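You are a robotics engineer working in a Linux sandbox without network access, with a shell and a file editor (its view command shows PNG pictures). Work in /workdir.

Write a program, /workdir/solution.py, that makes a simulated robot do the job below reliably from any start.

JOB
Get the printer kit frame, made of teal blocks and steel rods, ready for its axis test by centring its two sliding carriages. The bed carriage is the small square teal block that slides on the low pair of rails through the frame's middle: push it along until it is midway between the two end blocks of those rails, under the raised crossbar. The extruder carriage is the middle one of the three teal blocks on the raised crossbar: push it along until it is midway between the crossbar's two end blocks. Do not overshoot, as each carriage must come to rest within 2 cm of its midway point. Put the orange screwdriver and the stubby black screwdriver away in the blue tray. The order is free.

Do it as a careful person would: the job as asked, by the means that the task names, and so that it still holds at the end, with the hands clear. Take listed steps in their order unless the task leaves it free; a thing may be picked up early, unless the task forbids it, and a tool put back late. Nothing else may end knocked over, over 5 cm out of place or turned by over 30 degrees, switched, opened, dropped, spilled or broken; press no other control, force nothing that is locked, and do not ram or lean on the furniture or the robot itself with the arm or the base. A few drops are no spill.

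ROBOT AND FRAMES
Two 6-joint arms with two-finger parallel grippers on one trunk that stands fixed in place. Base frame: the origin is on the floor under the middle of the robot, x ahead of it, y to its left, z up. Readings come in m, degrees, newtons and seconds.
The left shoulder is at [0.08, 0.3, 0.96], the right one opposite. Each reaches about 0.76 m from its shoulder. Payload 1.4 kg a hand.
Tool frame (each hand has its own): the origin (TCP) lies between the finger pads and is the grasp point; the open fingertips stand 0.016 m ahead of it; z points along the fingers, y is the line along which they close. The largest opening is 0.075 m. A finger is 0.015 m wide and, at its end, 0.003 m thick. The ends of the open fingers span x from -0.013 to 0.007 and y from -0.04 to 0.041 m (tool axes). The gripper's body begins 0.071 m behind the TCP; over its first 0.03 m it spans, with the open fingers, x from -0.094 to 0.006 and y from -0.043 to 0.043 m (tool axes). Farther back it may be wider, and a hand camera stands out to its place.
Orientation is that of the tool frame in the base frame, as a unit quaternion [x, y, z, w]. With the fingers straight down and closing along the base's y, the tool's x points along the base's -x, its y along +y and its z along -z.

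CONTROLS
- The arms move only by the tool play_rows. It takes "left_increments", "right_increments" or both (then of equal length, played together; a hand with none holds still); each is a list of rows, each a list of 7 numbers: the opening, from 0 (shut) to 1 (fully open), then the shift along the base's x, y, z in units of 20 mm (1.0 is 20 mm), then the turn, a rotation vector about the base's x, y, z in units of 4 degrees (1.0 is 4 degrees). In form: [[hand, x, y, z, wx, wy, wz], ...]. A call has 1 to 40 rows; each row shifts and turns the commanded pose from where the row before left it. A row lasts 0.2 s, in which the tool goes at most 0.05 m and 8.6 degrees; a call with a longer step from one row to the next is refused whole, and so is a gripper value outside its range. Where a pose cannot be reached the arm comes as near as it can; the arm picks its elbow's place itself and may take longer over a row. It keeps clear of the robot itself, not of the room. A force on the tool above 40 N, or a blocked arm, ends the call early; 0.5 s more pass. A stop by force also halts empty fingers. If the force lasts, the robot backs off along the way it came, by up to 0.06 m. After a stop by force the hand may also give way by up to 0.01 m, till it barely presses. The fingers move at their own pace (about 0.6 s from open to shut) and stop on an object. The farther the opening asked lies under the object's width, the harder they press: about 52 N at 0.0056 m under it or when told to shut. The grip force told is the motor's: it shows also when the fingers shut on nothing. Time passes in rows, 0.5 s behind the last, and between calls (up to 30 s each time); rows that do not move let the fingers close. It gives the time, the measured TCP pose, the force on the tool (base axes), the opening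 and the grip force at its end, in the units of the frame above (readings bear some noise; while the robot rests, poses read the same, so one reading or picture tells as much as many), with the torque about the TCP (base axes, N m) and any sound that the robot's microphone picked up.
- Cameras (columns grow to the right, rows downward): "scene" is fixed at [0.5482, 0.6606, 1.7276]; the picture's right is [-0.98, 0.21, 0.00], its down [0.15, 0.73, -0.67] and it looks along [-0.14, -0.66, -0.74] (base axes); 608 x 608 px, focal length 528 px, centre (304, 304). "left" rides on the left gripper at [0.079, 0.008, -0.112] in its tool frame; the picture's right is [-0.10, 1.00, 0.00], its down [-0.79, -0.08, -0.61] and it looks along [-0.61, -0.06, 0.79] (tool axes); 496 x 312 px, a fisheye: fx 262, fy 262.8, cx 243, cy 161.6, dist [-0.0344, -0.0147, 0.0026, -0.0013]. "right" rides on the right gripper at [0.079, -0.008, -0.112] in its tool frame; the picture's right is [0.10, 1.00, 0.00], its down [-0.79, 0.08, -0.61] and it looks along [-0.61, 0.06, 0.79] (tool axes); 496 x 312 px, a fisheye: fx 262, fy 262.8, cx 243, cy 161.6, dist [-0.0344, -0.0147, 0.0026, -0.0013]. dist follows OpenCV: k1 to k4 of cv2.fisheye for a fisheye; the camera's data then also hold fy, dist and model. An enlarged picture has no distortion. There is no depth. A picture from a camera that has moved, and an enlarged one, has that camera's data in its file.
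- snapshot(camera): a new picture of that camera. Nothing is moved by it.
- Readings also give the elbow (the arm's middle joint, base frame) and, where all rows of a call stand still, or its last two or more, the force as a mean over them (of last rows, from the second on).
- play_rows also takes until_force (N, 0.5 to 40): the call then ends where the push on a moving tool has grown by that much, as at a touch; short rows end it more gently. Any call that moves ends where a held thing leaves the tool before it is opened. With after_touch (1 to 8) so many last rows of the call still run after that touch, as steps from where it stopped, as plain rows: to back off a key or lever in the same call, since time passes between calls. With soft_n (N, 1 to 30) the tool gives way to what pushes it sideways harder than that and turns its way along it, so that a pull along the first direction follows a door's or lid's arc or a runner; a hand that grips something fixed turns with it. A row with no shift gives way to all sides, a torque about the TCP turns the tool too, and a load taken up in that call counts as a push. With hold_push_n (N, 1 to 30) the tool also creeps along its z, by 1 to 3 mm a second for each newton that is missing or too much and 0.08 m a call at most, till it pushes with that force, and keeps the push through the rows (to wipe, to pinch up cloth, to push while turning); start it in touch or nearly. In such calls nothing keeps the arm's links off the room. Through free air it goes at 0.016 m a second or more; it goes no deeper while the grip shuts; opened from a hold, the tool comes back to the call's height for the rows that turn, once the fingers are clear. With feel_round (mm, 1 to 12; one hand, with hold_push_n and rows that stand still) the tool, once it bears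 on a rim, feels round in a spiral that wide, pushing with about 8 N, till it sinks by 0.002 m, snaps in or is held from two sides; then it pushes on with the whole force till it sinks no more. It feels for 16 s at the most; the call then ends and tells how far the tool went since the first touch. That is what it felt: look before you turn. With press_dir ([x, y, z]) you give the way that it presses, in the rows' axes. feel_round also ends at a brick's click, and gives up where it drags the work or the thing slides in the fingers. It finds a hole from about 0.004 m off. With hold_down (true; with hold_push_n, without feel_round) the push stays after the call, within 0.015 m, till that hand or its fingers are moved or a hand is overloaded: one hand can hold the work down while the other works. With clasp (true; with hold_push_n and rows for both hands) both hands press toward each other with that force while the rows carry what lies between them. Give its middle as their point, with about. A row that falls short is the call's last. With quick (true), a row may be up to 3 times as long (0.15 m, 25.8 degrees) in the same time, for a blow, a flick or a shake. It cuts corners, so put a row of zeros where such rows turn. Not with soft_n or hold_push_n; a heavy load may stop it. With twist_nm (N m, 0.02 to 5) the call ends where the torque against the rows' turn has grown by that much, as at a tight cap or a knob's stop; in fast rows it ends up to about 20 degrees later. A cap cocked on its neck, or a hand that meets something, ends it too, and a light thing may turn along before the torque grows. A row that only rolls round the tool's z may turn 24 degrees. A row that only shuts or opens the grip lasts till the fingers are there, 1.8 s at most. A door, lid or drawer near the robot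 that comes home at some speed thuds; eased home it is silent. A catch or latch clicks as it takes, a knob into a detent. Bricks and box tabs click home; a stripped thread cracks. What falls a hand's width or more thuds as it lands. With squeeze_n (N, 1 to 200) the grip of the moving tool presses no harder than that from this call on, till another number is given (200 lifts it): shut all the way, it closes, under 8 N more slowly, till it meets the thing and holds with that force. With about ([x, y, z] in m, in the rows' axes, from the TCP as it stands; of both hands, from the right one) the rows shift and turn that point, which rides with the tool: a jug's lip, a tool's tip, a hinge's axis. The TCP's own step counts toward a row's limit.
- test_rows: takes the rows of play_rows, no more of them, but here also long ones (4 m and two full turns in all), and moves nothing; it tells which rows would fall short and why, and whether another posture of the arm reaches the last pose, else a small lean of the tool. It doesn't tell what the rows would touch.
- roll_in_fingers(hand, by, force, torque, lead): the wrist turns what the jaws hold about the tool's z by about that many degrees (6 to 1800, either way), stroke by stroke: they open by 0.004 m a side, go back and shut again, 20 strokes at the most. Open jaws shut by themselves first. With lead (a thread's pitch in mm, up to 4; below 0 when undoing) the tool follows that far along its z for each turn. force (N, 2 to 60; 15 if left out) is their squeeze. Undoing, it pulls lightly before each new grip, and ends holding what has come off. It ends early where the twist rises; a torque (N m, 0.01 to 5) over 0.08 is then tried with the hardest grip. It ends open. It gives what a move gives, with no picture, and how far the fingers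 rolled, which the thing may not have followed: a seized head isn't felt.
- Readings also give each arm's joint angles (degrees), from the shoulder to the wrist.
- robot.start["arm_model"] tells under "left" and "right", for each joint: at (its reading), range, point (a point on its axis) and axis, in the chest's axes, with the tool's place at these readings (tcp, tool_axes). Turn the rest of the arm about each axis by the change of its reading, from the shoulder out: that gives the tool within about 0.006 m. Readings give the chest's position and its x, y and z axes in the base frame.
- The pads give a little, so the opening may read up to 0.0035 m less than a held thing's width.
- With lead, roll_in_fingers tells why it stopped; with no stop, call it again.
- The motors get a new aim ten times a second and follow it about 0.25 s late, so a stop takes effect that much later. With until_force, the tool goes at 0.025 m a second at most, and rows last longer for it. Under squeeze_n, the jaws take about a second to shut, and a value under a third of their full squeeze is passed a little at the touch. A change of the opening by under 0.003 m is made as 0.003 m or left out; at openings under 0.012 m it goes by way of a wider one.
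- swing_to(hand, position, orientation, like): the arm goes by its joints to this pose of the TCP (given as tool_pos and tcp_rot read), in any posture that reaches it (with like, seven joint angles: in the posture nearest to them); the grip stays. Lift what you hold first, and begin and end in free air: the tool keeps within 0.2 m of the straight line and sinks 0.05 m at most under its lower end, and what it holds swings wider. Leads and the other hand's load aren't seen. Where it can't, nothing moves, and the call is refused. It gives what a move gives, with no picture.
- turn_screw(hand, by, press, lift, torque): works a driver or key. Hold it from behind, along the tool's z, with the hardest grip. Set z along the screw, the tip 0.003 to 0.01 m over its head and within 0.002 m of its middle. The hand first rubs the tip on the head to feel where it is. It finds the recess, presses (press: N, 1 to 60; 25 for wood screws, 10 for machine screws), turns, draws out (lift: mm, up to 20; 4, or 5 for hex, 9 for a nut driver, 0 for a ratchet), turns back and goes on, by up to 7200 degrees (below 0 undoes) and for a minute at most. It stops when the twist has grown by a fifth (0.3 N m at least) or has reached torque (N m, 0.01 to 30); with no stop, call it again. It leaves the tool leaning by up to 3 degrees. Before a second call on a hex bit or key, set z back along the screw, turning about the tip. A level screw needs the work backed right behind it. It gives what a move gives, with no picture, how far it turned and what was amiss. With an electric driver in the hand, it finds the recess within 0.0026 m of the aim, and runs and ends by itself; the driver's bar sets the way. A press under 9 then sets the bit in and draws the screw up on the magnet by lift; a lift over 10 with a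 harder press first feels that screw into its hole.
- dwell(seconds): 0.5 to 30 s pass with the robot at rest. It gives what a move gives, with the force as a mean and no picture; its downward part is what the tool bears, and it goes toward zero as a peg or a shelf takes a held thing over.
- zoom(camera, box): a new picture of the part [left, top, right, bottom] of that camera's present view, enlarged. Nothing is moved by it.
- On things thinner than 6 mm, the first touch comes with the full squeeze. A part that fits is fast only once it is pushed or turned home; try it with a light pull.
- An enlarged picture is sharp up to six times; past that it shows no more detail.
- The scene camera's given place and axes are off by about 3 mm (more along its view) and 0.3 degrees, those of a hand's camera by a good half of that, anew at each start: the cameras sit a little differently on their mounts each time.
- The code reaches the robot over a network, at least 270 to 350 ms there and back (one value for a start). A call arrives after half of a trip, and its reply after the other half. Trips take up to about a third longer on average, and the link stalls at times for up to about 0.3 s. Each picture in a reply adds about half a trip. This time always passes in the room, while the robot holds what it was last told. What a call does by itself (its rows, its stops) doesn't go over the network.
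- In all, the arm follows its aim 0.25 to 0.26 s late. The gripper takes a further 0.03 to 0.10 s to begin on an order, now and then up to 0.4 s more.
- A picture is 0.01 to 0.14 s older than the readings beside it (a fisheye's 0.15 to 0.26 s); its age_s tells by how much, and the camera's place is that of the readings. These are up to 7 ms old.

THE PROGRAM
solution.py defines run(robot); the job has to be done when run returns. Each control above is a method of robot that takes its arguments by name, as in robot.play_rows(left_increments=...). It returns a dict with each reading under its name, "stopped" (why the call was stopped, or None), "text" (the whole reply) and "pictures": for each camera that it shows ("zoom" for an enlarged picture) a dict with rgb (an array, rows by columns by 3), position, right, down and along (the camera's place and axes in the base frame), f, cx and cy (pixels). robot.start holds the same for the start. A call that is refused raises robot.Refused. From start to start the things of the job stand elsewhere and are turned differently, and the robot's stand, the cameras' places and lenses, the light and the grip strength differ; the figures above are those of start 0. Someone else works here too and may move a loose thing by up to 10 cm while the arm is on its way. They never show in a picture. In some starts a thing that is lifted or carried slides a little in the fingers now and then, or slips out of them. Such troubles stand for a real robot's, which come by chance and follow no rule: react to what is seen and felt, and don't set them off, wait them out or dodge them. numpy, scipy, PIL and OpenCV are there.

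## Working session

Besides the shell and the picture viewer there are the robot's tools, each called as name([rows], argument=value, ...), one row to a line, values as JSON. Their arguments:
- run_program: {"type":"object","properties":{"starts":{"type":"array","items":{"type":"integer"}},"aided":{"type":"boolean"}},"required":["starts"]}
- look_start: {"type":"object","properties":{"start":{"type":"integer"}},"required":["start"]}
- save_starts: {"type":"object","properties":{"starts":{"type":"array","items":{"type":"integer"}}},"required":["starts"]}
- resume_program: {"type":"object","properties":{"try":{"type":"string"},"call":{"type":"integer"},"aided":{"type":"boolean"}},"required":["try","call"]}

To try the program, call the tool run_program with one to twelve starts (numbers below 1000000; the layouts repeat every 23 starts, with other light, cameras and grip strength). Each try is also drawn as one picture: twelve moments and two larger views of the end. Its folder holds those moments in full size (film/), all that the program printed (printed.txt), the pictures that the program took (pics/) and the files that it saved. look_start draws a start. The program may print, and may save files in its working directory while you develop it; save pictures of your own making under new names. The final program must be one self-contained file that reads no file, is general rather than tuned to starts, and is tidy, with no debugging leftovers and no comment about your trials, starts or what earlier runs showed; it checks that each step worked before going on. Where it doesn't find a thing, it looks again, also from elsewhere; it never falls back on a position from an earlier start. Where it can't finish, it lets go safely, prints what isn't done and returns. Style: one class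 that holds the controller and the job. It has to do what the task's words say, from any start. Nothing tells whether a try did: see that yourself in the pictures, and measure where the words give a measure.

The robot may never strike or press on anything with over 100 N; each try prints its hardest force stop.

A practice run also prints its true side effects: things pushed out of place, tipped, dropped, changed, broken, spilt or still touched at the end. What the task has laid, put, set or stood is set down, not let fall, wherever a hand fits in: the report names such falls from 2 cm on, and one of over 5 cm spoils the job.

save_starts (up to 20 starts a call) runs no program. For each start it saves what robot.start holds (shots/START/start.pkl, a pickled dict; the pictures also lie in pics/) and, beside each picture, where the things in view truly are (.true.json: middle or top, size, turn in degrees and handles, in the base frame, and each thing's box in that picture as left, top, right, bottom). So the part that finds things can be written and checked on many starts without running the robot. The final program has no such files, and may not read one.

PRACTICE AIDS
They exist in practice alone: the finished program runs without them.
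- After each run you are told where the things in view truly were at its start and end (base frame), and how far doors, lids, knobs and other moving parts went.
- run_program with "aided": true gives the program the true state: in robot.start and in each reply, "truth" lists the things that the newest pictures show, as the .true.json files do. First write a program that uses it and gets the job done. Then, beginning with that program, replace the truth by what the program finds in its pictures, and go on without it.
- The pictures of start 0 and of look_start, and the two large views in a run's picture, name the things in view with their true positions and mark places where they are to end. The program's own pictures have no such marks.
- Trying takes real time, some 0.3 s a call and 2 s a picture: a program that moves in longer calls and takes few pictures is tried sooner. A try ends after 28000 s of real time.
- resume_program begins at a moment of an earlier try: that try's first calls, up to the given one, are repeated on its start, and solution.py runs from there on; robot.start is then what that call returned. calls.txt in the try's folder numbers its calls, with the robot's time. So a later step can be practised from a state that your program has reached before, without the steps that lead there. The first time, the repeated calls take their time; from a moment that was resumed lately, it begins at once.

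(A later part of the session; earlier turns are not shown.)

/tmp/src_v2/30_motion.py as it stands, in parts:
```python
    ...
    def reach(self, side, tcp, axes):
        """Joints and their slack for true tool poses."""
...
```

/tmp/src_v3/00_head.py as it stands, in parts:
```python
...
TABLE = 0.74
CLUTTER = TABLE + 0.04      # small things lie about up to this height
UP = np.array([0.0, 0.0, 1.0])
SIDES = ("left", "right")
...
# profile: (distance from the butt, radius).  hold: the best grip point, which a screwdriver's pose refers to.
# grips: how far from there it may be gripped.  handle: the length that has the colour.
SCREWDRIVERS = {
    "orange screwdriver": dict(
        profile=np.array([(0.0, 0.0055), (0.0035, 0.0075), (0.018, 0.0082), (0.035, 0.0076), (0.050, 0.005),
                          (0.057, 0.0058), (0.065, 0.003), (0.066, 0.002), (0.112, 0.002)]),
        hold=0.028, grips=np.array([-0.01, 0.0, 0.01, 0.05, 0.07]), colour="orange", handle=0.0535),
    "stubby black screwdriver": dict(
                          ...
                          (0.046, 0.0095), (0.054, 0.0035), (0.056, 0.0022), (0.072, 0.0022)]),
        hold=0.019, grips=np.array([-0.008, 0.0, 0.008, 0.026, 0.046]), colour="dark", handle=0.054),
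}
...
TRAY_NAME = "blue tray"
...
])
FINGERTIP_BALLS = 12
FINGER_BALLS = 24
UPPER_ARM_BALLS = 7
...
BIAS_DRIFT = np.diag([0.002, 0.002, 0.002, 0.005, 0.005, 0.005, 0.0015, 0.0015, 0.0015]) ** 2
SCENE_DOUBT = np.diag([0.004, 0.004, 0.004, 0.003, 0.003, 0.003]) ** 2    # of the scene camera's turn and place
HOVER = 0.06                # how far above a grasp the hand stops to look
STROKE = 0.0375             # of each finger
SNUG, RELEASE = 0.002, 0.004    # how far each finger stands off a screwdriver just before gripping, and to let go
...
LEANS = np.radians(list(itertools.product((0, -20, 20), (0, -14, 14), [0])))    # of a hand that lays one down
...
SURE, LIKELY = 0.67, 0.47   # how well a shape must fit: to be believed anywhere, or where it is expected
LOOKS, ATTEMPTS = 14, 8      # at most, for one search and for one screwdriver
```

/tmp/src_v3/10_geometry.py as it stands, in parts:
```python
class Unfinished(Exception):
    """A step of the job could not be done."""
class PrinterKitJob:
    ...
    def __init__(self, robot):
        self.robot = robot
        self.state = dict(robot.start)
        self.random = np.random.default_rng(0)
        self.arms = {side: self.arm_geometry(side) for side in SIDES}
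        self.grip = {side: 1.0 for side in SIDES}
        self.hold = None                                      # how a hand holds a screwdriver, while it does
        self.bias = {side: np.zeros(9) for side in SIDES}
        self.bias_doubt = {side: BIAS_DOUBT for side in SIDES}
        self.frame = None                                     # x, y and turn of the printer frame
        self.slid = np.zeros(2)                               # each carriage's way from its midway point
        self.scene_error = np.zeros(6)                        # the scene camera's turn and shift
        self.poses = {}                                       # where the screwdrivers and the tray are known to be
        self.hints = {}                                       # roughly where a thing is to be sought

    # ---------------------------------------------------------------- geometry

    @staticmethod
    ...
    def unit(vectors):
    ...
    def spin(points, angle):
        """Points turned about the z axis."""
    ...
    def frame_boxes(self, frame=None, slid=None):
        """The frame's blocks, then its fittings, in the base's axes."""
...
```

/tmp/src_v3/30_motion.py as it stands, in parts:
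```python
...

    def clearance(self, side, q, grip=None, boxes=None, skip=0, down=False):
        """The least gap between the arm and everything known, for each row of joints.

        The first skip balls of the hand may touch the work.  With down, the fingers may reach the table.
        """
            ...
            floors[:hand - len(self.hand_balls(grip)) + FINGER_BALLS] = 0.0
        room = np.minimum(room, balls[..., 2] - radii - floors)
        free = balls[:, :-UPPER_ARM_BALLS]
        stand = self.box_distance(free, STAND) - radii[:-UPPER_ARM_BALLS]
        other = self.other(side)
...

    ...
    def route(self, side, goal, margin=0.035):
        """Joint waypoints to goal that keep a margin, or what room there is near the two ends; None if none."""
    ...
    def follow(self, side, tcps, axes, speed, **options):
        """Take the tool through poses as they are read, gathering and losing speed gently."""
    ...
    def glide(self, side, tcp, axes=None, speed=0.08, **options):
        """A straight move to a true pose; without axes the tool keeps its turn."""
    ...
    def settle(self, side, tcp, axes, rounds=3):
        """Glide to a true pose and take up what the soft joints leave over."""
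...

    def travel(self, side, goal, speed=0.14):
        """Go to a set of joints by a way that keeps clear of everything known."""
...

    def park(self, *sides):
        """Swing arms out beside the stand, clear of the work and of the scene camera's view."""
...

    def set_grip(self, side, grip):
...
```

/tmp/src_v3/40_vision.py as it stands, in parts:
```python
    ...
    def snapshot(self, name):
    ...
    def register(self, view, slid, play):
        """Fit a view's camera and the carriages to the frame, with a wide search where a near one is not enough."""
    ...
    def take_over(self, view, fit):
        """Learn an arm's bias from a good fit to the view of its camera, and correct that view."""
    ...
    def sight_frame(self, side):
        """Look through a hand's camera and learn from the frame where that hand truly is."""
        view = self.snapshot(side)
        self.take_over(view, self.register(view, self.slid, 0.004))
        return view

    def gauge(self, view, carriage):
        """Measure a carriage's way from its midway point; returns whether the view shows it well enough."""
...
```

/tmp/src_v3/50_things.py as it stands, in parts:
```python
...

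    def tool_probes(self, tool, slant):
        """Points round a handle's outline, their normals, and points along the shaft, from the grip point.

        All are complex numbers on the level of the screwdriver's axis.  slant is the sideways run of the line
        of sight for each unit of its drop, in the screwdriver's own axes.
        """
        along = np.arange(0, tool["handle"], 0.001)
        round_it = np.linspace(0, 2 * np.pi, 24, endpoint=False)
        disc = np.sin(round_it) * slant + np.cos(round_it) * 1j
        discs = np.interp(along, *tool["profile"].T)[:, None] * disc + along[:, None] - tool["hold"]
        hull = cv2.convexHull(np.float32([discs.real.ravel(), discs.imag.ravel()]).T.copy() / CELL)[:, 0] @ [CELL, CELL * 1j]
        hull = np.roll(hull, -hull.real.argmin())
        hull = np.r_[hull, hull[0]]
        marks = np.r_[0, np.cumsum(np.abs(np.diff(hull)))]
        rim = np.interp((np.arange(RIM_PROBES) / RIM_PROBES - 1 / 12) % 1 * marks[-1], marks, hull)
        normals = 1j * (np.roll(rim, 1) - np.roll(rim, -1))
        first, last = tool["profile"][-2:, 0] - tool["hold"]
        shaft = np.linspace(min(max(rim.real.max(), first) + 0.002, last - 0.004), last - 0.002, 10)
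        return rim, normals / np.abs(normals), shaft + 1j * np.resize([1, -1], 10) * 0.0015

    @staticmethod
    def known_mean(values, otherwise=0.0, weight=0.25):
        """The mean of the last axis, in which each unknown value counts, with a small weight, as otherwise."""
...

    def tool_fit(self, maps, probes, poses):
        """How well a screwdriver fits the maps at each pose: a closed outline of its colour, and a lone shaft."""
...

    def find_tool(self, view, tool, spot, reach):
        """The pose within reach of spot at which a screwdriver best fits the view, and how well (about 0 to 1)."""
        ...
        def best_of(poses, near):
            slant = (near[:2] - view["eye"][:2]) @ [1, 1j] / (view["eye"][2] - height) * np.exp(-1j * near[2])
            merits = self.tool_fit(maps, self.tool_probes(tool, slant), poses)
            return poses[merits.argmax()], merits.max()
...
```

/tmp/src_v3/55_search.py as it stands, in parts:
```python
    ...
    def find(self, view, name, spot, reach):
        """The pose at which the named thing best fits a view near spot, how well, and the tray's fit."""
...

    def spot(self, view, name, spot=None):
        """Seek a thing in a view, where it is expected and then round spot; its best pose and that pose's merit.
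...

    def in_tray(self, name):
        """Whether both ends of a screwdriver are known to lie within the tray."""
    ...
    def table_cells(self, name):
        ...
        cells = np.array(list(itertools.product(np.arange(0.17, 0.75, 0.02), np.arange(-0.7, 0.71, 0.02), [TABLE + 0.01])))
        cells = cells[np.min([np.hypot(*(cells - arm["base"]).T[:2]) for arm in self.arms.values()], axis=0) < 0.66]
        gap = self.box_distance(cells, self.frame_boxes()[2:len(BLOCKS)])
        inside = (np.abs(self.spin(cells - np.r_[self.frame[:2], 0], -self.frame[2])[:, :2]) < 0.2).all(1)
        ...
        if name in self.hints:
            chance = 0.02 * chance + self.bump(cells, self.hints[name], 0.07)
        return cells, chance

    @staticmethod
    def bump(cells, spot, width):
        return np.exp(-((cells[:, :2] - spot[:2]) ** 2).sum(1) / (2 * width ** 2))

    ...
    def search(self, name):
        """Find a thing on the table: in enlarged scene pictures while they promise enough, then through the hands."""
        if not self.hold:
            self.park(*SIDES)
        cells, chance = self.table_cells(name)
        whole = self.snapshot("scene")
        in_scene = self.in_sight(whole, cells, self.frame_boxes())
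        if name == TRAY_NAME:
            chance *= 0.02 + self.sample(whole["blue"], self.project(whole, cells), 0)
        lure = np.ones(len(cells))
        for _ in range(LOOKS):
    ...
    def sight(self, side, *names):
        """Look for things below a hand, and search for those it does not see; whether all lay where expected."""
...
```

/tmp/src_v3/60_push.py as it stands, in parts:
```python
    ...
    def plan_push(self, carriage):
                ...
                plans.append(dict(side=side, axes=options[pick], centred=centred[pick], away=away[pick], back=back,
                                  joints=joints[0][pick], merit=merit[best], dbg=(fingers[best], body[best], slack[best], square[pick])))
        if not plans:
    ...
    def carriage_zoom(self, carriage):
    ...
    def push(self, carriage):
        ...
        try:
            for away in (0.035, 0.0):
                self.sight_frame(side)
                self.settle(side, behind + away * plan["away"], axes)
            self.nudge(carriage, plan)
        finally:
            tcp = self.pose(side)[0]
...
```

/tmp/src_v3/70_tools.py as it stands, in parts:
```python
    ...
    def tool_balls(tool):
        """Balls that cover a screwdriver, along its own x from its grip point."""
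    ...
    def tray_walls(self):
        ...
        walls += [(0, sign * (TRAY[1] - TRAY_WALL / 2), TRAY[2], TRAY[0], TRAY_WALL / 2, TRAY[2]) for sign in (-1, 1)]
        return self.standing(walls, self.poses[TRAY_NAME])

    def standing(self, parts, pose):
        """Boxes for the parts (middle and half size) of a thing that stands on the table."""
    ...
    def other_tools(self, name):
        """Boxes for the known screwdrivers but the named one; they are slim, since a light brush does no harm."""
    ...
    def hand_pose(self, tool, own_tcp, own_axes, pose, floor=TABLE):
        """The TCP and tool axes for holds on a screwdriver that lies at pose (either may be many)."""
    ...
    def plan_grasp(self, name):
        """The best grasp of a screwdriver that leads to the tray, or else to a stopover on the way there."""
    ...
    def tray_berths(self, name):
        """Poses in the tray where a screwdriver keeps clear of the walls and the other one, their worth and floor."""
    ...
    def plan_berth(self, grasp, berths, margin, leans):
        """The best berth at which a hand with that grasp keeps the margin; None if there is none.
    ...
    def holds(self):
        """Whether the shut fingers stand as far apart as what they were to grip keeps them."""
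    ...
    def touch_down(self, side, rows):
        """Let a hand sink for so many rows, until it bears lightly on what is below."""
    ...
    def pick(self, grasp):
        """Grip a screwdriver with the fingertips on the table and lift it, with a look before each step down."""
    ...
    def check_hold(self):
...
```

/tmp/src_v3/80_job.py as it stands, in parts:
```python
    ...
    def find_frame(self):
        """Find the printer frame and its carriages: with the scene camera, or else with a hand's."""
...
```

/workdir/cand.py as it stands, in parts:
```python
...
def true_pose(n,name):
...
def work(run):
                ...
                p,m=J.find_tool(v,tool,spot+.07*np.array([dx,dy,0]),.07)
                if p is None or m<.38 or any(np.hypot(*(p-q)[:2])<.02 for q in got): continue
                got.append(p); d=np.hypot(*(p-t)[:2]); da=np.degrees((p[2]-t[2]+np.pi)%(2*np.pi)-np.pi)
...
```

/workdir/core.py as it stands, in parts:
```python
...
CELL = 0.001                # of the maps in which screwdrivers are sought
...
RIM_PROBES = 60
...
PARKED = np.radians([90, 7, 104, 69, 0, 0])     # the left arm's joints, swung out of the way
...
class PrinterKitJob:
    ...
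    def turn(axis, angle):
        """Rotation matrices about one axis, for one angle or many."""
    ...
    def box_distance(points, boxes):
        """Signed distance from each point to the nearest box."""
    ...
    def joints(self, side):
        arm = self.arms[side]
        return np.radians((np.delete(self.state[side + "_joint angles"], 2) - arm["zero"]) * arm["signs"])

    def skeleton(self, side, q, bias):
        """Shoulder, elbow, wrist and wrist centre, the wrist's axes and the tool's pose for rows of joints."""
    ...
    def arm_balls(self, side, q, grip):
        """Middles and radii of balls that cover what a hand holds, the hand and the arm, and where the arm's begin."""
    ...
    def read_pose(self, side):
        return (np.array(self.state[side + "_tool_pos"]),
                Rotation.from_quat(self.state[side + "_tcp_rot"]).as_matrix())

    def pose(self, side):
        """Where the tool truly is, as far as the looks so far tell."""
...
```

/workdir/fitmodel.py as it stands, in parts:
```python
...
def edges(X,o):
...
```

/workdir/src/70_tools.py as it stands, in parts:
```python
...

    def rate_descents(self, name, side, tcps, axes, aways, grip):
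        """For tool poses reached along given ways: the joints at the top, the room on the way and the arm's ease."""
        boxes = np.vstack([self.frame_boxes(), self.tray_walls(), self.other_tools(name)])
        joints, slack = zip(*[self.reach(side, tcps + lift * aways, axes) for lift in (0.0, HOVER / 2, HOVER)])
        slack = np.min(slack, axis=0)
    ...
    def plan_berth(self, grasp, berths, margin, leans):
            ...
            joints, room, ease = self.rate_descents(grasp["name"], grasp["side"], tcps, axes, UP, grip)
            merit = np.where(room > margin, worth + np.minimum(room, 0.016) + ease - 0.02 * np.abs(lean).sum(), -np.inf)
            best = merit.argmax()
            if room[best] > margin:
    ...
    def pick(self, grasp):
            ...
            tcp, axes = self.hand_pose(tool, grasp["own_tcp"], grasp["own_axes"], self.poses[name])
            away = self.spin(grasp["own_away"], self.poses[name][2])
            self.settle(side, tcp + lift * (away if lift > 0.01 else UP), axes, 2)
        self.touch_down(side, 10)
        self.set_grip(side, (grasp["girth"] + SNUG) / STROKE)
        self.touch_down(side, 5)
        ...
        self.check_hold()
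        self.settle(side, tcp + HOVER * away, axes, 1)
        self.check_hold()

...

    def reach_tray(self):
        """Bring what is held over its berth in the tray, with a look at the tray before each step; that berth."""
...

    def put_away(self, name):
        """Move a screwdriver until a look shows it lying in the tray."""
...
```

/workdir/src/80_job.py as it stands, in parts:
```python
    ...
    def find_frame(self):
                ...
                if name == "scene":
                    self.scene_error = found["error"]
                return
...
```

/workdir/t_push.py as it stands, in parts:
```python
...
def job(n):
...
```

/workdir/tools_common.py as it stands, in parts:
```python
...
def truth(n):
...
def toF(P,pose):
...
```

```bash
cd /workdir && cat /tmp/sub.py; python - <<'E'
import sys; sys.path.insert(0,'/tmp')
def sub(f,a,b):
    p='/workdir/src/'+f; s=open(p).read(); assert s.count(a)==1,(f,a,s.count(a)); open(p,'w').write(s.replace(a,b))
def between(f,a,b,new):
    p='/workdir/src/'+f; s=open(p).read(); i=s.index(a); j=s.index(b,i) if b else len(s); open(p,'w').write(s[:i]+new+s[j:])
between('50_things.py','    def tool_probes(','    @staticmethod\n    def known_mean','''    def tool_probes(self, tool, slant):
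        """Points round a handle's outline, their normals, and points along and beside the shaft, from the grip point.

        All are complex numbers on the level of the screwdriver's axis.  slant is the sideways run of the line
        of sight for each unit of its drop, in the screwdriver's own axes.
        """
        along = np.arange(0, tool["handle"], 0.001)
        round_it = np.linspace(0, 2 * np.pi, 24, endpoint=False)
        disc = np.sin(round_it) * slant + np.cos(round_it) * 1j
        discs = (np.interp(along, *tool["profile"].T)[:, None] * disc + along[:, None] - tool["hold"]).ravel()
        hull = cv2.convexHull(np.c_[discs.real, discs.imag].astype(np.float32) / CELL)[:, 0] @ [CELL, CELL * 1j]
        hull = np.roll(hull, -hull.real.argmin())
        hull = np.r_[hull, hull[0]]
        marks = np.r_[0, np.cumsum(np.abs(np.diff(hull)))]
        rim = np.interp((np.arange(RIM_PROBES) / RIM_PROBES - 1 / 12) % 1 * marks[-1], marks, hull)
        normals = 1j * (np.roll(rim, 1) - np.roll(rim, -1))
        first, last = tool["profile"][-2:, 0] - tool["hold"]
        shaft = np.linspace(min(max(rim.real.max(), first) + 0.002, last - 0.004), last - 0.002, 10)
        beside = np.linspace(rim.real.max() + 0.002, last + 0.01, 8)[:, None] + [-0.01j, -0.006j, 0.006j, 0.01j]
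        return rim, normals / np.abs(normals), shaft + np.resize([0.0015j, -0.0015j], 10), beside.ravel()

''')
between('50_things.py','    def tool_fit(','    def find_tool(','''    def tool_fit(self, maps, tool, slant, poses):
        """How well a screwdriver fits the maps at each pose.

        Its handle has a closed outline and its shaft two edges.  Unlike a bundle of cable, it has nothing
        else of its colour behind the butt or beside the shaft.  A grazing view counts for less.
        """
        (colour, slope, edges, corner), (rim, normals, shaft, beside) = maps, self.tool_probes(tool, slant)
        heading = np.exp(1j * poses[:, 2:])

        def at(values, points):
            cells = ((poses[:, :2] - corner) @ [[1], [1j]] + heading * points) / CELL + 0.5 + 0.5j
            return values[tuple(part.astype(int).clip(0, len(values) - 1) for part in (cells.real, cells.imag))]

        handle = self.known_mean(at(colour, (rim - 0.004 * normals)[::3]), weight=1e-6)[:, None]
        inward = -(at(slope, rim) * (normals * heading).conj()).real
        aligned = (at(edges, rim) * (normals * heading).conj() ** 2).real
        sixths = np.sort(self.known_mean(aligned.reshape(len(poses), 6, -1), 0.45, 1.0))
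        shape = (0.22 * self.known_mean(inward * np.abs(inward)) + 0.18 * self.known_mean(aligned)
                 + 0.2 * sixths[:, :2].mean(1) + 0.18 * np.isfinite(aligned).mean(1)
                 - 0.15 * self.known_mean((at(edges, shaft) * heading.conj() ** 2).real))
        behind = (rim + np.outer([0.005, 0.011, 0.017], normals))[:, :RIM_PROBES // 6:2].ravel()
        alike = [self.known_mean(np.clip(1 + (at(colour, points) - handle) / 0.35, 0, 1), 0.2) for points in (beside, behind)]
        clutter = 0.35 * self.known_mean(np.abs(at(edges, beside)), 0.3) + 0.33 * alike[0] + 0.4 * alike[1]
        return 0.2 + shape - clutter - 0.14 * max(abs(slant) - 1, 0)

''')
sub('50_things.py','self.tool_fit(maps, self.tool_probes(tool, slant), poses)','self.tool_fit(maps, tool, slant, poses)')
E
./build.sh dev_log.py dev_trace.py
sed -i 's/if not asked and (i%2 or tool\[.colour.\]==.orange.): continue/if not asked: continue/; s/p is None or m<.38/p is None or m<.3/' cand.py
export OMP_NUM_THREADS=1 OPENBLAS_NUM_THREADS=1; (time python cand.py cand2.pkl '01[0-3]*') > /tmp/cand2.log 2>&1 &
sleep 1
```

```text
def sub(p,*pairs):
    s=open('/workdir/'+p).read()
    for a,b in pairs:
        assert s.count(a)==1,(p,a,s.count(a))
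        s=s.replace(a,b)
    open('/workdir/'+p,'w').write(s)
def between(p,a,b,new):
    s=open('/workdir/'+p).read(); i=s.index(a); j=s.index(b,i+1) if b else len(s)
    open('/workdir/'+p,'w').write(s[:i]+new+s[j:])
```

```bash
cd /workdir && cat > /tmp/e1.py <<'E'
import sys; sys.path.insert(0,'/tmp')
from sub import *
sub('src/00_head.py',
('CLUTTER = TABLE + 0.04      # small things lie about up to this height\n',
 'CLUTTER = TABLE + 0.04      # small things lie about up to this height\n'
 'WORK, TALL = 0.38, TABLE + 0.25     # farther than this from the work, unknown things may stand up to that height\n'),
('HOVER = 0.06                # how far above a grasp the hand stops to look\n',
 'HOVER = 0.06                # how far above a grasp the hand stops to look\n'
 'CARRY = 0.042               # how high a screwdriver is carried where nothing is in the way\n'
 'LANE = 0.012                # the spacing of the ways by which it may be carried\n'),
('''# grips: how far from there it may be gripped.  handle: the length that has the colour.
''','''# grips: how far from there it may be gripped.  handle: the length that has the colour.  certain: how well it
# must have fitted some view before it is gripped, since other things have that colour too.
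'''),
('colour="orange", handle=0.0535)','colour="orange", handle=0.0535, certain=0.6)'),
('colour="dark", handle=0.054)','colour="dark", handle=0.054, certain=0.72)'))
sub('src/10_geometry.py',
('''        self.hints = {}                                       # roughly where a thing is to be sought
''','''        self.hints = {}                                       # roughly where a thing is to be sought
        self.certain = set()                                  # the screwdrivers that have been seen beyond doubt
        self.decoys = []                                      # where something else was taken for one
'''))
sub('src/30_motion.py',
('''    def clearance(self, side''','''    def beyond_work(self, points):
        """How far points lie outside the stretch of table between the arms' bases and the frame."""
        gaps = []
        for arm in self.arms.values():
            way, offsets = self.frame[:2] - arm["base"][:2], points[..., :2] - arm["base"][:2]
            gaps.append(np.linalg.norm(offsets - np.clip(offsets @ way / (way @ way), 0, 1)[..., None] * way, axis=-1))
        return np.minimum(*gaps) - WORK

    def clearance(self, side'''),
('''        room = np.minimum(room, balls[..., 2] - radii - floors)
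''','''        room = np.minimum(room, balls[..., 2] - radii - floors)
        room = np.minimum(room, np.maximum(balls[..., 2] - TALL, -self.beyond_work(balls)) - radii)
'''))
between('src/30_motion.py','    def travel(self','    def park(','''    def sweep(self, side, path):
        """Take an arm through rows of joints."""
        part = self.skeleton(side, path, np.zeros(9))
        self.bias_doubt[side] = self.bias_doubt[side] + BIAS_DRIFT
        stopped = self.follow(side, part["tcp"], part["axes"], 0.14)
        if stopped:
            raise Unfinished(f"the {side} arm was stopped on its way ({stopped})")

    def travel(self, side, goal):
        """Go to a set of joints by a way that keeps clear of everything known."""
        for margin in (0.035, 0.022, 0.012):
            path = self.route(side, goal, margin)
            if path is not None:
                self.sweep(side, np.vstack([self.between(*leg) for leg in zip(path, path[1:])]))
                return
        raise Unfinished(f"the {side} arm has no clear way")

''')
sub('src/40_vision.py',
('''        view = self.snapshot(side)
        self.take_over(view, self.register(view, self.slid, 0.004))
        return view
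''','''        view = self.snapshot(side)
        fit = self.register(view, self.slid, 0.004)
        self.take_over(view, fit)
        return dict(view, shows_frame=fit["good"])
'''))
between('src/55_search.py','    def spot(self','    def in_tray(','''    def credit(self, name, pose):
        """How much more, or less, a find at pose deserves to be believed for what is known already."""
        if pose is None:
            return 0.0
        if name in self.poses and np.hypot(*(pose - self.poses[name])[:2]) < 0.03:
            return SURE - LIKELY
        if name in self.certain:
            return 0.08 * self.bump(pose, self.hints[name], 0.12)
        return -0.15 * sum(self.bump(pose, decoy, 0.04) for decoy in self.decoys)

    def spot(self, view, name, spot):
        """Seek a thing in a view, where it is expected and then round spot; its best pose and that pose's merit.

        A pose that is sure enough is noted; what lies in the tray goes along with the tray.
        """
        expected = self.poses.get(name)
        finds = [] if expected is None else [self.find(view, name, expected, 0.02)]
        if not finds or finds[0][1] < SURE:
            finds.append(self.find(view, name, spot, 0.14))
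        pose, fitness, fit = max(finds, key=lambda found: found[1] + self.credit(name, found[0]))
        merit = fitness + self.credit(name, pose)
        if merit > SURE:
            if name == TRAY_NAME:
                self.take_over(view, fit)
                for inside in filter(self.in_tray, SCREWDRIVERS):
                    self.poses[inside] = self.poses[inside] + (pose - expected) * [1, 1, 0]
            elif fitness > SCREWDRIVERS[name]["certain"]:
                self.certain.add(name)
            self.poses[name] = self.hints[name] = pose
        return pose, merit

''')
sub('src/55_search.py',
('''        cells = cells[np.min([np.hypot(*(cells - arm["base"]).T[:2]) for arm in self.arms.values()], axis=0) < 0.66]
''','''        near = np.min([np.hypot(*(cells - arm["base"]).T[:2]) for arm in self.arms.values()], axis=0) < 0.66
        cells = cells[near & (self.beyond_work(cells) < 0)]
'''),
('''            chance = 0.02 * chance + self.bump(cells, self.hints[name], 0.07)
        return cells, chance
''','''            chance = 0.02 * chance + self.bump(cells, self.hints[name], 0.07)
        for decoy in self.decoys:
            chance *= 1 - 0.9 * self.bump(cells, decoy, 0.05)
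        return cells, chance
'''),
('''        return np.exp(-((cells[:, :2] - spot[:2]) ** 2).sum(1) / (2 * width ** 2))''',
 '''        return np.exp(-((cells[..., :2] - spot[:2]) ** 2).sum(-1) / (2 * width ** 2))'''))
sub('src/60_push.py',
(', dbg=(fingers[best], body[best], slack[best], square[pick])',''),
('''        try:
            for away in (0.035, 0.0):
                self.sight_frame(side)
                self.settle(side, behind + away * plan["away"], axes)
''','''        if not (self.sight_frame(side)["shows_frame"] or self.gauge(self.carriage_zoom(carriage), carriage)):
            raise Unfinished("the frame does not stand where it was seen")
        try:
            self.settle(side, behind + 0.035 * plan["away"], axes)
            self.sight_frame(side)
            self.settle(side, behind, axes)
'''),
('''        self.park(*SIDES)
        view, block = self.carriage_zoom(carriage), self.frame_boxes()[[carriage["index"]]]
''','''        self.park(*SIDES)
        view = self.carriage_zoom(carriage)
        if not self.register(view, self.slid, 0.012)["good"]:
            self.find_frame()
            view = self.carriage_zoom(carriage)
        block = self.frame_boxes()[[carriage["index"]]]
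'''))
sub('src/70_tools.py',
('''    def rate_descents(self''','''    def obstacles(self, name):
        """All known boxes that the named screwdriver and a hand at it have to keep clear of."""
        return np.vstack([self.frame_boxes(), self.tray_walls(), self.other_tools(name)])

    def rate_descents(self'''),
('''        boxes = np.vstack([self.frame_boxes(), self.tray_walls(), self.other_tools(name)])
        joints, slack = zip''','''        boxes = self.obstacles(name)
        joints, slack = zip'''),
('''            merit = np.where(room > margin, worth + np.minimum(room, 0.016) + ease - 0.02 * np.abs(lean).sum(), -np.inf)
''','''            ease = ease - 0.02 * np.abs(lean).sum() - 0.003 * np.abs(joints - grasp["joints"])[:, 3:].sum(1)
            merit = np.where(room > margin, worth + np.minimum(room, 0.016) + ease, -np.inf)
'''),
('''            away = self.spin(grasp["own_away"], self.poses[name][2])
''','''            away = self.spin(grasp["own_away"], self.poses[name][2])
            if lift < 0.01 and name not in self.certain:
                raise Unfinished("what was found may be something else")
'''),
('''        self.settle(side, tcp + HOVER * away, axes, 1)
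''','''        self.settle(side, tcp + CARRY * away, axes, 2)
'''))
between('src/70_tools.py','    def reach_tray(','    def put_away(','''    @staticmethod
    def cheapest_chain(costs, end):
        """Indices of the cheapest chain of neighbouring cells, one in each layer, that begins and ends in cell end."""
        cells = np.moveaxis(np.indices(costs.shape[1:]), 0, -1)
        totals, chain = [np.where((cells == end).all(-1), 0.0, np.inf)], [end]
        for layer in costs[1:]:
            totals.append(layer + ndimage.minimum_filter(totals[-1], 3))
        for total in totals[-2::-1]:
            near = (np.abs(cells - chain[-1]) <= 1).all(-1)
            chain.append(cells[near][total[near].argmin()])
        return np.ravel_multi_index((np.arange(len(costs)), *np.transpose(chain[::-1])), costs.shape)

    def carry(self, berth):
        """Bring what is held over a berth, keeping it low and on the frame's side of the straight way.

        So it lands on the table if it slips.  Where no such way is free, the arm takes any clear one.
        """
        side, boxes = self.hold["side"], self.obstacles(self.hold["name"])
        start, tcp, goal = self.joints(side), self.pose(side)[0], berth["tcp"] + CARRY * berth["away"]
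        inward = self.unit(np.cross(UP, goal - tcp))
        inward *= np.sign(inward[:2] @ (self.frame - tcp)[:2])
        count = int(max(np.linalg.norm(goal - tcp) / LANE, np.abs(berth["joints"] - start).max() / 0.08)) + 2
        progress = np.pad(np.linspace(0, 1, count), 4, mode="edge")
        aside, lift = LANE * np.mgrid[-4:4, 0:9]
        tcps = tcp + progress[:, None, None, None] * (goal - tcp) + aside[..., None] * inward + lift[..., None] * UP
        risk = (CARRY + np.abs(tcps[..., 2] - goal[2])) * (np.exp(-aside / 0.03) + aside / 0.06)
        ways = []
        for turned in (progress, progress ** 3):
            axes = self.skeleton(side, start + np.outer(turned, berth["joints"] - start), self.bias[side])["axes"]
            joints, slack = self.reach(side, tcps, axes.repeat(aside.size, 0))
            room = np.where(slack > 0, self.clearance(side, joints, boxes=boxes, down=True), -0.05)
            costs = risk + 0.5 * np.exp(-room / 0.005).reshape(risk.shape)
            chain = self.cheapest_chain(costs, (4, 0))
            if room[chain].min() > np.clip(min(room[chain[[0, -1]]]) - 0.002, -0.004, 0.012):
                ways.append((costs.flat[chain].sum(), joints[chain]))
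        if ways:
            self.sweep(side, min(ways, key=lambda way: way[0])[1])
        else:
            self.travel(side, berth["joints"])

    def reach_tray(self):
        """Bring what is held over its berth in the tray, with a look at the tray before each step; that berth."""
        side, name, steps = self.hold["side"], self.hold["name"], 0
        for _ in range(ATTEMPTS):
            berth = self.plan_berth(dict(self.hold, joints=self.joints(side)), self.tray_berths(name), -0.002, LEANS)
            if berth is None:
                raise Unfinished("the hand that holds it finds no room in the tray")
            tcp, axes = self.pose(side)
            above = berth["tcp"] + CARRY * UP
            if np.linalg.norm(above - tcp) > 0.04 or np.trace(berth["axes"].T @ axes) < 2.9:
                self.carry(berth)
            else:
                self.settle(side, above, berth["axes"], 2)
            tray = self.poses[TRAY_NAME]
            steps = steps + 1 if self.sight(side, TRAY_NAME) else 0
            if steps > 1:
                moved = (self.poses[TRAY_NAME] - tray) * [1, 1, 0]
                return dict(berth, pose=berth["pose"] + moved, tcp=berth["tcp"] + moved)
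        raise Unfinished("the tray could not be made out")

    def lay(self, berth):
        """Lower what is held on to a berth below it and let go."""
        side, name = self.hold["side"], self.hold["name"]
        for lift in (0.032, 0.005):
            self.check_hold()
            self.settle(side, berth["tcp"] + lift * berth["away"], berth["axes"], 2)
        self.touch_down(side, 8)
        self.release(berth["away"])
        self.poses[name] = self.hints[name] = berth["pose"]

    def release(self, away):
        """Open the fingers a little and, if they are low, lift them off."""
        side, name = self.hold["side"], self.hold["name"]
        tcp = self.hints[name] = self.pose(side)[0]
        self.set_grip(side, (self.hold["girth"] + RELEASE) / STROKE)
        self.hold = None
        self.glide(side, tcp + np.clip(TABLE + 0.085 - tcp[2], 0, HOVER) * away)

    def let_go(self):
        """Put back what is held, or failing that set it down where it is."""
        try:
            if self.hold:
                self.check_hold()
                self.carry(self.hold["origin"])
                self.lay(self.hold["origin"])
        except Unfinished:
            side, origin = self.hold["side"], self.hold["origin"]
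            if self.holds():
                self.glide(side, np.r_[self.pose(side)[0][:2], origin["tcp"][2]], until_force=15)
            self.release(origin["away"])

''')
between('src/70_tools.py','    def put_away(',None,'''    def move(self, name):
        """Take a screwdriver to the tray or to a stopover, and look at it there."""
        self.pick(self.plan_grasp(name))
        side, stopover = self.hold["side"], self.hold["stopover"]
        if stopover:
            self.carry(stopover)
            self.sight_frame(side)
        self.lay(stopover or self.reach_tray())
        self.sight(side, *([name] if stopover else [TRAY_NAME, name]))

    def put_away(self, name):
        """Move a screwdriver until a look shows it lying in the tray."""
        trouble, self.decoys = "it does not lie in the tray", []
        for attempt in range(ATTEMPTS + 1):
            for thing in (TRAY_NAME, name):
                if thing not in self.poses or not attempt:
                    self.search(thing)
            if self.in_tray(name):
                return
            if attempt == ATTEMPTS:
                raise Unfinished(trouble)
            try:
                self.move(name)
            except Unfinished as reason:
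                trouble = str(reason)
                self.let_go()
                if name not in self.certain:
                    self.poses.pop(name, None)
                    self.decoys.append(self.hints.pop(name))
''')
sub('src/80_job.py',('self.scene_error = found["error"]','self.scene_error = self.scene_error + found["error"]'))
E
python /tmp/e1.py; cat /tmp/cand2.log; cat t_push.py /tmp/p2.py
```

```text
import sys,time
from tools_common import *
from core import *
np.set_printoptions(suppress=True,precision=3,linewidth=170)
class R: pass
def job(n):
    r=R(); r.start=load(n); J=PrinterKitJob(r); o,y=frame_pose(n); J.frame=np.r_[o,y]; J.slid=np.array([.075,.089]); return J
if __name__=='__main__':
  for n in range(23):
    J=job(n)
    print(n,J.frame,[ (J.state[s+'_tool_pos'],J.clearance(s,J.joints(s)).round(3).tolist()) for s in SIDES])
import sys; sys.path.insert(0,'/workdir'); sys.path.insert(0,'/tmp')
from p import *
for n in map(int,sys.argv[1:]):
    J=parked(n); J.slid[:]=0; tr=truth(n)['finished parts tray']; J.poses[TRAY_NAME]=np.r_[tr['centre'][:2],np.radians(tr['yaw'])]; out=[]
    J.stopovers=lambda name:(np.array([[.35,.08,a] for a in np.arange(0,6.2,.3)]),0,TABLE)
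    for name in SCREWDRIVERS:
        J.poses[name]=true_pose(n,name); t=time.time()
        try: g=J.plan_grasp(name)
        except Unfinished as e: out.append('FAIL'); continue
        r=J.rate_grasps(name,g['side'],*[g[k][None] for k in('own_tcp','own_axes','own_away')],g['grip'])[1]
        t1=time.time(); B=J.tray_berths(name); b=J.plan_berth(g,B,0,LEANS) if not g['stopover'] else None
        out+=['|',g['side'][0],g['own_axes'][:,2].round(2),g['own_tcp'][0].round(3),g['own_away'][2].round(1),round(g['grip']*STROKE-g['girth'],3),(r*1000).round(),round(g['merit'],3)]
        if b:
            J.poses[name]=b['pose']; out+=[(B[1][(B[0]==b['pose']).all(1)]*500).round(),(J.rate_descents(name,g['side'],b['tcp'][None],b['axes'][None],UP,(g['girth']+RELEASE)/STROKE)[1]*1000).round(), b['axes'][2,2].round(2)]
        else: out.append('RELAY')
        out+=[round(t1-t,1),round(time.time()-t1,1)]
    print(n,*out)
```

```bash
cd /workdir && cat /tmp/p.py | head -20; python - <<'E'
import sys; sys.path.insert(0,'/tmp')
from sub import *
sub('src/70_tools.py',('        return self.standing(walls, self.poses[TRAY_NAME])','        return self.standing(walls, self.hints[TRAY_NAME])'))
E
./build.sh dev_log.py dev_trace.py
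cat > t_carry.py <<'E'
from t_push import *
from cand import true_pose
def put(J,side,q):
    a=J.arms[side]; J.state[side+'_joint angles']=np.insert(np.degrees(q)*a['signs']+a['zero'],2,0); p=J.skeleton(side,q[None],np.zeros(9))
    J.state[side+'_tool_pos']=p['tcp'][0]; J.state[side+'_tcp_rot']=Rotation.from_matrix(p['axes'][0]).as_quat()
def parked(n):
    J=job(n); J.state=dict(J.state)
    for s in SIDES: put(J,s,PARKED*[np.sign(J.arms[s]['base'][1]),1,1,1,1,1])
    tr=truth(n)['finished parts tray']; J.poses[TRAY_NAME]=J.hints[TRAY_NAME]=np.r_[tr['centre'][:2],np.radians(tr['yaw'])]
    J.stopovers=lambda name:(np.array([[.35,.08,a] for a in np.arange(0,6.2,.3)]),0,TABLE)
    return J
def lifted(J,g):
    tool=SCREWDRIVERS[g['name']]; pose=J.poses.pop(g['name']); tcp,axes=J.hand_pose(tool,g['own_tcp'],g['own_axes'],pose)
    put(J,g['side'],J.reach(g['side'],tcp+CARRY*J.spin(g['own_away'],pose[2]),axes)[0][0])
    balls=J.tool_balls(tool); balls[:,:3]=(balls[:,:3]-g['own_tcp'])@g['own_axes']; J.hold=dict(g,balls=balls); J.grip[g['side']]=0.
if __name__=='__main__':
  for n in map(int,sys.argv[1:]):
    J=parked(n); J.slid[:]=0
    for name in SCREWDRIVERS: J.poses[name]=true_pose(n,name)
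    for name in SCREWDRIVERS:
        try: g=J.plan_grasp(name)
        except Unfinished: print(n,name[:6],'FAIL'); continue
        lifted(J,g); s=g['side']; b=g['stopover'] or J.plan_berth(dict(J.hold,joints=J.joints(s)),J.tray_berths(name),-.002,LEANS); out=[]
        def sweep(side,path):
            p=J.skeleton(side,path,np.zeros(9))['tcp']; F=toF(p,(J.frame[:2],J.frame[2])); r=J.clearance(side,path,boxes=J.obstacles(name),down=True)
            out.extend([len(path),'umin',F[:,0].min().round(3),'zmax',F[:,2].max().round(3),'high',(F[:,2]>.83).sum(),'room',(r[[0,-1]]*1000).round(),(r[3:-3].min()*1000).round(),'dq',np.abs(np.diff(path,axis=0)).max().round(2)])
        J.sweep=sweep; t=time.time(); real=J.travel; J.travel=lambda *a:(out.append('TRAVEL'),real(*a)); J.carry(b); J.travel=real
        print(n,name[:6],s[0],'RELAY' if g['stopover'] else '',*out,round(time.time()-t,1)); J.poses[name]=b['pose']; J.hold=None; put(J,s,PARKED*[np.sign(J.arms[s]['base'][1]),1,1,1,1,1])
E
export OMP_NUM_THREADS=1 OPENBLAS_NUM_THREADS=1; time python t_carry.py 0 1 2 6 7 12 19 21
```

```text
import sys; sys.path.insert(0,'/workdir')
from t_things import *
def setq(J,s,q):
    a=J.arms[s]; J.state[s+'_joint angles']=np.insert(np.degrees(q)*a['signs']+a['zero'],2,0)
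def parked(n):
    J=job(n)
    for s,sg in zip(SIDES,(1,-1)): setq(J,s,PARKED*[sg,1,1,1,1,1])
    return J
if __name__=='__main__':
  for n in (0,1,6,2,7,9,21):
    J=parked(n)
    for name,c in CARRIAGES.items():
        t=time.time()
        try: p=J.plan_push(c)
        except Unfinished as e: print(n,name,e); continue
        z=J.spin(p['axes'].T,-J.frame[2]); J.grip[p['side']]=0; t1=time.time(); r=J.route(p['side'],p['joints'])
        print(n,name[:3],p['side'][0],'z',z[2].round(2),'x',z[0].round(1),'q',np.degrees(p['joints']).round(),np.array(p['dbg']),r and len(r),'%.1f %.1f'%(t1-t,time.time()-t1))
        J.slid[c['index']]=0
  for n in range(23):
    J=parked(n); J.slid[:]=0; tr=truth(n)['finished parts tray']; J.last_seen[TRAY_NAME]=np.r_[tr['centre'][:2],np.radians(tr['yaw'])]; out=[]
0 orange l  TRAVEL 64 umin -0.291 zmax 0.871 high 56 room [14. 39.] 6.0 dq 0.05 1.4
0 stubby r  TRAVEL 108 umin -0.341 zmax 0.896 high 100 room [39. 42.] 35.0 dq 0.03 1.8
1 orange r  33 umin -0.31 zmax 0.818 high 0 room [19. 26.] 13.0 dq 0.09 0.6
1 stubby r  43 umin -0.297 zmax 0.864 high 10 room [51. 27.] 15.0 dq 0.1 1.0
2 orange r  TRAVEL 77 umin -0.273 zmax 0.871 high 70 room [15. 39.] 6.0 dq 0.05 2.0
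2 stubby r  TRAVEL 149 umin -0.347 zmax 0.955 high 142 room [39. 42.] 39.0 dq 0.04 3.3
6 orange l  TRAVEL 76 umin -0.302 zmax 0.894 high 60 room [14. 35.] 8.0 dq 0.03 1.4
6 stubby l  46 umin -0.281 zmax 0.866 high 14 room [43. 25.] 14.0 dq 0.12 1.0
7 orange r  41 umin -0.306 zmax 0.816 high 0 room [15. 28.] 15.0 dq 0.09 1.1
7 stubby r  51 umin -0.287 zmax 0.863 high 10 room [51. 27.] 14.0 dq 0.11 1.0
12 orange l  TRAVEL 61 umin -0.284 zmax 0.891 high 49 room [12. 42.] 5.0 dq 0.03 1.2
12 stubby r  TRAVEL 129 umin -0.372 zmax 0.951 high 105 room [18. 41.] 20.0 dq 0.03 1.5
19 orange l  TRAVEL 73 umin -0.284 zmax 0.871 high 65 room [14. 14.] 5.0 dq 0.02 1.6
19 stubby r RELAY TRAVEL 49 umin -0.307 zmax 0.888 high 38 room [41. 19.] 18.0 dq 0.04 1.3
21 orange r  43 umin -0.311 zmax 0.818 high 0 room [21. 28.] 15.0 dq 0.07 0.9
21 stubby r  52 umin -0.289 zmax 0.865 high 11 room [34. 27.] 19.0 dq 0.09 1.3
real	1m26.402s
user	0m55.410s
sys	0m0.819s
```

```bash
cd /workdir && cat /tmp/cand2.log; cat > /tmp/t.py <<'E'
import sys; sys.path.insert(0,'/workdir')
from t_carry import *
n=int(sys.argv[1]); J=parked(n); J.slid[:]=0
for name in SCREWDRIVERS: J.poses[name]=true_pose(n,name)
for name in SCREWDRIVERS:
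    g=J.plan_grasp(name); lifted(J,g); s=g['side']; b=g['stopover'] or J.plan_berth(dict(J.hold,joints=J.joints(s)),J.tray_berths(name),-.002,LEANS)
    print(name,s,np.degrees(J.joints(s)).round(),np.degrees(b['joints']).round(),J.spin(J.pose(s)[1].T,-J.frame[2])[[0,2]].round(2).tolist())
    cc=J.cheapest_chain; last={}
    rc=J.reach
    def reach(*a): r=rc(*a); last['r']=r; return r
    def chain(c,e):
        k=cc(c,e); q,sl=last['r']; F=toF(J.skeleton(s,q[k],np.zeros(9))['tcp'],(J.frame[:2],J.frame[2]))
        print((np.c_[F,J.clearance(s,q[k],boxes=J.obstacles(name),down=True),sl[k]][::4].T*1000).round().astype(int)); return k
    J.reach=reach; J.cheapest_chain=chain; J.sweep=lambda *a:0; J.travel=lambda *a:0; J.carry(b); del J.reach,J.cheapest_chain
    J.poses[name]=b['pose']; J.hold=None; put(J,s,PARKED*[np.sign(J.arms[s]['base'][1]),1,1,1,1,1])
E
export OMP_NUM_THREADS=1; python /tmp/t.py 0; python /tmp/t.py 2
```

```text
orange screwdriver left [-44.  56.  63.  52.  -6.   2.] [-34.  12. 127.  47.  -3. -23.] [[0.02, 0.99, -0.16], [0.1, -0.16, -0.98]]
[[-273 -261 -259 -257 -279 -242 -240 -263]
 [ 137  137  183  230  277  322  368  404]
 [ 800  848  851  866  846  825  828  818]
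 [  15   20   17   26   16   37   32   24]
 [ 605  471  541  538  640  734  737  771]]
[[-273 -261 -259 -257 -255 -242 -240 -263]
 [ 137  137  183  230  276  322  368  404]
 [ 800  848  863  854  846  825  816  818]
 [  15   20   29   26   17   31   26   24]
 [ 605  471  586  714  789  864  852  771]]
stubby black screwdriver right [ 11.  61.  55.  59. -14.  55.] [60. 58. 57. 53. -9. 88.] [[-0.03, 0.99, 0.15], [0.21, 0.16, -0.97]]
[[-273 -261 -291 -310 -304 -298 -257 -216 -210 -216 -211 -223]
 [ -26  -27   24   75  122  169  212  255  303  351  399  400]
 [ 803  803  803  804  804  817  853  853  818  806  807  807]
 [  35   25   18   14    7    7   20   20   29   21   24   27]
 [ 472  349  686  811  858  850  663  538  578  578  413  516]]
[[-273 -261 -291 -310 -304 -298 -245 -216 -210 -216 -211 -223]
 [ -26  -27   24   75  122  169  211  255  303  351  399  400]
 [ 803  803  803  804  804  829  865  853  818  806  807  807]
 [  35   25   20   19   13    8   25   20   29   21   24   27]
 [ 472  349  709  849  843  741  647  590  547  520  413  516]]
orange screwdriver right [-20. -12. 160.  20.  15.  69.] [ 54.  28. 104.  42.  -2.  43.] [[0.03, 0.95, -0.31], [0.1, -0.31, -0.95]]
[[-273 -261 -246 -244 -242 -240 -238 -235 -233 -231 -255]
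 [ 129  128  175  222  269  317  364  411  458  506  507]
 [ 800  848  862  864  866  820  822  812  814  828  816]
 [  15   20   25   24   24   51   56   30   25   29   24]
 [ 265  371  401  428  495  573  705  849  946  802  872]]
[[-273 -261 -246 -256 -254 -240 -238 -235 -233 -243 -255]
 [ 129  128  175  223  270  317  364  411  458  506  507]
 [ 800  848  862  852  842  820  822  812  814  816  816]
 [  15   20   26   24   17   34   55   29   26   19   24]
 [ 265  371  391  289  117  106  203  445  831  858  872]]
stubby black screwdriver right [-63.  19. 128.  28. -11.  28.] [ 52.  31. 102.  36.  -6.  59.] [[-0.0, 1.0, -0.0], [0.21, -0.0, -0.98]]
[[-273 -261 -271 -292 -302 -311 -273 -247 -232 -230 -240 -225 -235 -233 -245]
 [ -24  -25   23   71  119  166  212  258  304  351  399  445  493  540  541]
 [ 801  801  802  802  802  815  851  839  804  804  804  817  805  805  805]
 [  37   25   19   12    6    6   20   14   42   54   28   29   24   27   27]
 [ 813  838  672  491  351  263  364  480  514  611  700  919 1010  951  970]]
[[-273 -261 -271 -292 -290 -287 -249 -259 -232 -230 -240 -225 -235 -233 -245]
 [ -24  -25   23   71  118  165  210  258  304  351  399  445  493  540  541]
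 [ 801  801  802  814  802  851  863  827  804  804  804  817  805  805  805]
 [  37   25   23   16   11   10   26   17   36   59   26   29   23   27   27]
 [ 813  838  638  452  298  254  345  303  390  449  467  621  791  951  970]]
```

```bash
cd /workdir && cat > /tmp/t2.py <<'E'
import sys; sys.path.insert(0,'/workdir')
from t_carry import *
n=int(sys.argv[1]); J=parked(n); J.slid[:]=0
name='stubby black screwdriver'; J.poses[name]=true_pose(n,name)
g=J.plan_grasp(name); lifted(J,g); s=g['side']; b=g['stopover'] or J.plan_berth(dict(J.hold,joints=J.joints(s)),J.tray_berths(name),-.002,LEANS)
cc=J.cheapest_chain; last={}; rc=J.reach
def reach(*a): r=rc(*a); last['r']=r; return r
def chain(c,e):
    q,sl=last['r']; q=q.reshape(*c.shape,6)
    for i in (12,15,18):
        qq=q[i].reshape(-1,6); F=toF(J.skeleton(s,qq,np.zeros(9))['tcp'],(J.frame[:2],J.frame[2])); print(F[36])
        balls,radii,hand=J.arm_balls(s,qq,0.); B=J.obstacles(name)
        d=np.stack([J.box_distance(balls,B[k:k+1])-radii for k in range(len(B))],-1).reshape(len(qq),-1); w=d.argmin(1)
        for a in (0,2,4,6): print(' '.join(f'{d[j].min()*1000:4.0f}({w[j]//len(B)},{w[j]%len(B)})' for j in range(a*9,a*9+9)))
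    sys.exit()
J.reach=reach; J.cheapest_chain=chain; J.carry(b)
E
export OMP_NUM_THREADS=1; python /tmp/t2.py 0; cat /tmp/cand2.log
```

```text
[-0.281  0.069  0.802]
  37(55,4)   35(55,4)   35(55,4)   35(55,4)   35(55,4)   35(55,4)   35(55,4)   35(55,4)   36(55,4)
  13(55,4)   11(55,4)   10(55,4)   10(55,4)   10(55,4)   10(55,4)   10(55,4)   10(55,4)   11(55,4)
  -9(55,4)  -14(55,4)  -14(55,4)  -14(55,4)  -14(55,4)  -14(55,4)  -14(55,4)  -14(55,4)  -12(55,4)
 -22(55,4)  -34(55,4)  -38(55,4)  -38(55,4)  -38(55,4)  -38(55,4)  -38(55,4)  -38(55,4)  -28(55,4)
[-0.279  0.104  0.802]
  26(55,4)   24(55,4)   24(55,4)   24(55,4)   24(55,4)   24(55,4)   24(55,4)   24(55,4)   25(55,4)
   4(55,4)    1(55,4)    0(55,4)    0(55,4)    0(55,4)    0(55,4)    0(55,4)    0(55,4)    2(55,4)
 -15(55,4)  -22(55,4)  -22(55,4)  -22(55,4)  -22(55,4)  -22(55,4)  -22(55,4)  -22(55,4)  -19(55,4)
 -21(55,32)  -28(55,4)  -38(55,16)  -39(55,16)  -39(55,16)  -39(55,16)  -39(55,16)  -34(55,16)  -24(55,4)
[-0.277  0.14   0.803]
  27(55,16)   23(55,16)   22(55,16)   22(55,16)   22(55,16)   22(55,16)   22(55,16)   22(55,16)   24(55,16)
   5(55,16)   -0(55,16)   -2(55,16)   -2(55,16)   -2(55,16)   -2(55,16)   -2(55,16)   -2(55,16)    1(55,16)
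 -11(55,16)  -21(55,16)  -26(55,16)  -26(55,16)  -26(55,16)  -26(55,16)  -26(55,16)  -26(55,16)  -18(55,16)
 -29(55,32)  -29(55,32)  -37(55,16)  -37(55,16)  -37(55,16)  -37(55,16)  -37(55,16)  -34(55,16)  -22(55,16)
```

```bash
cd /workdir && python - <<'E'
import sys; sys.path.insert(0,'/tmp')
from sub import *
between('src/70_tools.py','    def carry(self','    def reach_tray(','''    def carry(self, berth):
        """Bring what is held over a berth, keeping it low and on the frame's side of the straight way.

        So it lands on the table if it slips.  To pass the frame, the hand may rise and lean away from it.
        Where no such way is free, the arm takes any clear one.
        """
        side, boxes = self.hold["side"], np.vstack([self.obstacles(self.hold["name"]), LITTER])
        start, tcp, goal = self.joints(side), self.pose(side)[0], berth["tcp"] + CARRY * berth["away"]
        inward = self.unit(np.cross(UP, goal - tcp))
        inward *= np.sign(inward[:2] @ (self.frame - tcp)[:2])
        count = int(max(np.linalg.norm(goal - tcp) / LANE, np.abs(berth["joints"] - start).max() / 0.08)) + 2
        progress = np.pad(np.linspace(0, 1, count), 4, mode="edge")
        aside, lift, lean = np.mgrid[-1:4, 0:8, 0:5].reshape(3, -1) * [[LANE], [LANE], [0.11]]
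        tcps = tcp + progress[:, None, None] * (goal - tcp) + np.outer(aside, inward) + np.outer(lift, UP)
        risk = (CARRY + np.abs(tcps[..., 2] - goal[2])) * (np.exp(-aside / 0.025) + aside / 0.06) + 0.02 * lean
        ways = []
        for turned in (progress, progress ** 3):
            axes = self.skeleton(side, start + np.outer(turned, berth["joints"] - start), self.bias[side])["axes"]
            joints, slack = self.reach(side, tcps, self.turn(np.cross(inward, UP), lean) @ axes[:, None])
            room = np.where(slack > 0, self.clearance(side, joints, boxes=boxes, down=True), -0.05)
            costs = risk.ravel() + np.exp(-room / 0.005)
            chain = self.cheapest_chain(costs.reshape(-1, 5, 8, 5), (1, 0, 0))
            own_room = self.clearance(side, joints[chain], boxes=boxes, skip=len(self.hold["balls"]), down=True)
            if room[chain].min() > -0.003 and own_room.min() > min(own_room[[0, -1]].min() - 0.002, 0.012):
                ways.append((costs[chain].sum(), joints[chain]))
        if ways:
            self.sweep(side, min(ways, key=lambda way: way[0])[1])
        else:
            self.travel(side, berth["joints"])

''')
sub('src/00_head.py',('FINGERTIP_BALLS = 12\n','LITTER = np.array([[0.0, 0.0, TABLE, 2.0, 2.0, 0.02, 0.0]])    # the flat things that may lie anywhere\nFINGERTIP_BALLS = 12\n'))
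E
./build.sh dev_log.py dev_trace.py; export OMP_NUM_THREADS=1 OPENBLAS_NUM_THREADS=1; time python t_carry.py 0 1 2 6 7 12 19 21; cat /tmp/cand2.log
```

```text
0 orange l  32 umin -0.273 zmax 0.865 high 16 room [15. 24.] 11.0 dq 0.14 2.1
0 stubby r  45 umin -0.273 zmax 0.877 high 14 room [35. 27.] 18.0 dq 0.3 3.4
1 orange r  33 umin -0.288 zmax 0.863 high 15 room [19. 26.] 17.0 dq 0.24 2.2
1 stubby r  43 umin -0.287 zmax 0.864 high 11 room [51. 27.] 18.0 dq 0.23 2.8
2 orange r  41 umin -0.273 zmax 0.864 high 15 room [15. 24.] 12.0 dq 0.15 2.7
2 stubby r  57 umin -0.273 zmax 0.863 high 12 room [37. 27.] 17.0 dq 0.18 3.8
6 orange l  37 umin -0.273 zmax 0.862 high 15 room [15. 28.] 13.0 dq 0.14 2.3
6 stubby l  46 umin -0.281 zmax 0.877 high 15 room [43. 25.] 19.0 dq 0.18 2.9
7 orange r  41 umin -0.294 zmax 0.861 high 15 room [15. 28.] 16.0 dq 0.14 2.7
7 stubby r  51 umin -0.287 zmax 0.864 high 11 room [51. 27.] 21.0 dq 0.2 3.2
12 orange l  27 umin -0.273 zmax 0.862 high 14 room [15. 28.] 11.0 dq 0.12 1.7
12 stubby r  36 umin -0.272 zmax 0.875 high 10 room [18. 25.] 13.0 dq 0.34 2.4
19 orange l  40 umin -0.273 zmax 0.866 high 16 room [15. 14.] 13.0 dq 0.12 2.6
19 stubby r RELAY 33 umin -0.287 zmax 0.874 high 12 room [43. 22.] 20.0 dq 0.21 2.0
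21 orange r  43 umin -0.288 zmax 0.862 high 16 room [21. 28.] 17.0 dq 0.14 2.9
21 stubby r  52 umin -0.285 zmax 0.865 high 11 room [34. 27.] 21.0 dq 0.21 3.7
real	1m44.398s
user	1m11.175s
sys	0m0.927s
```

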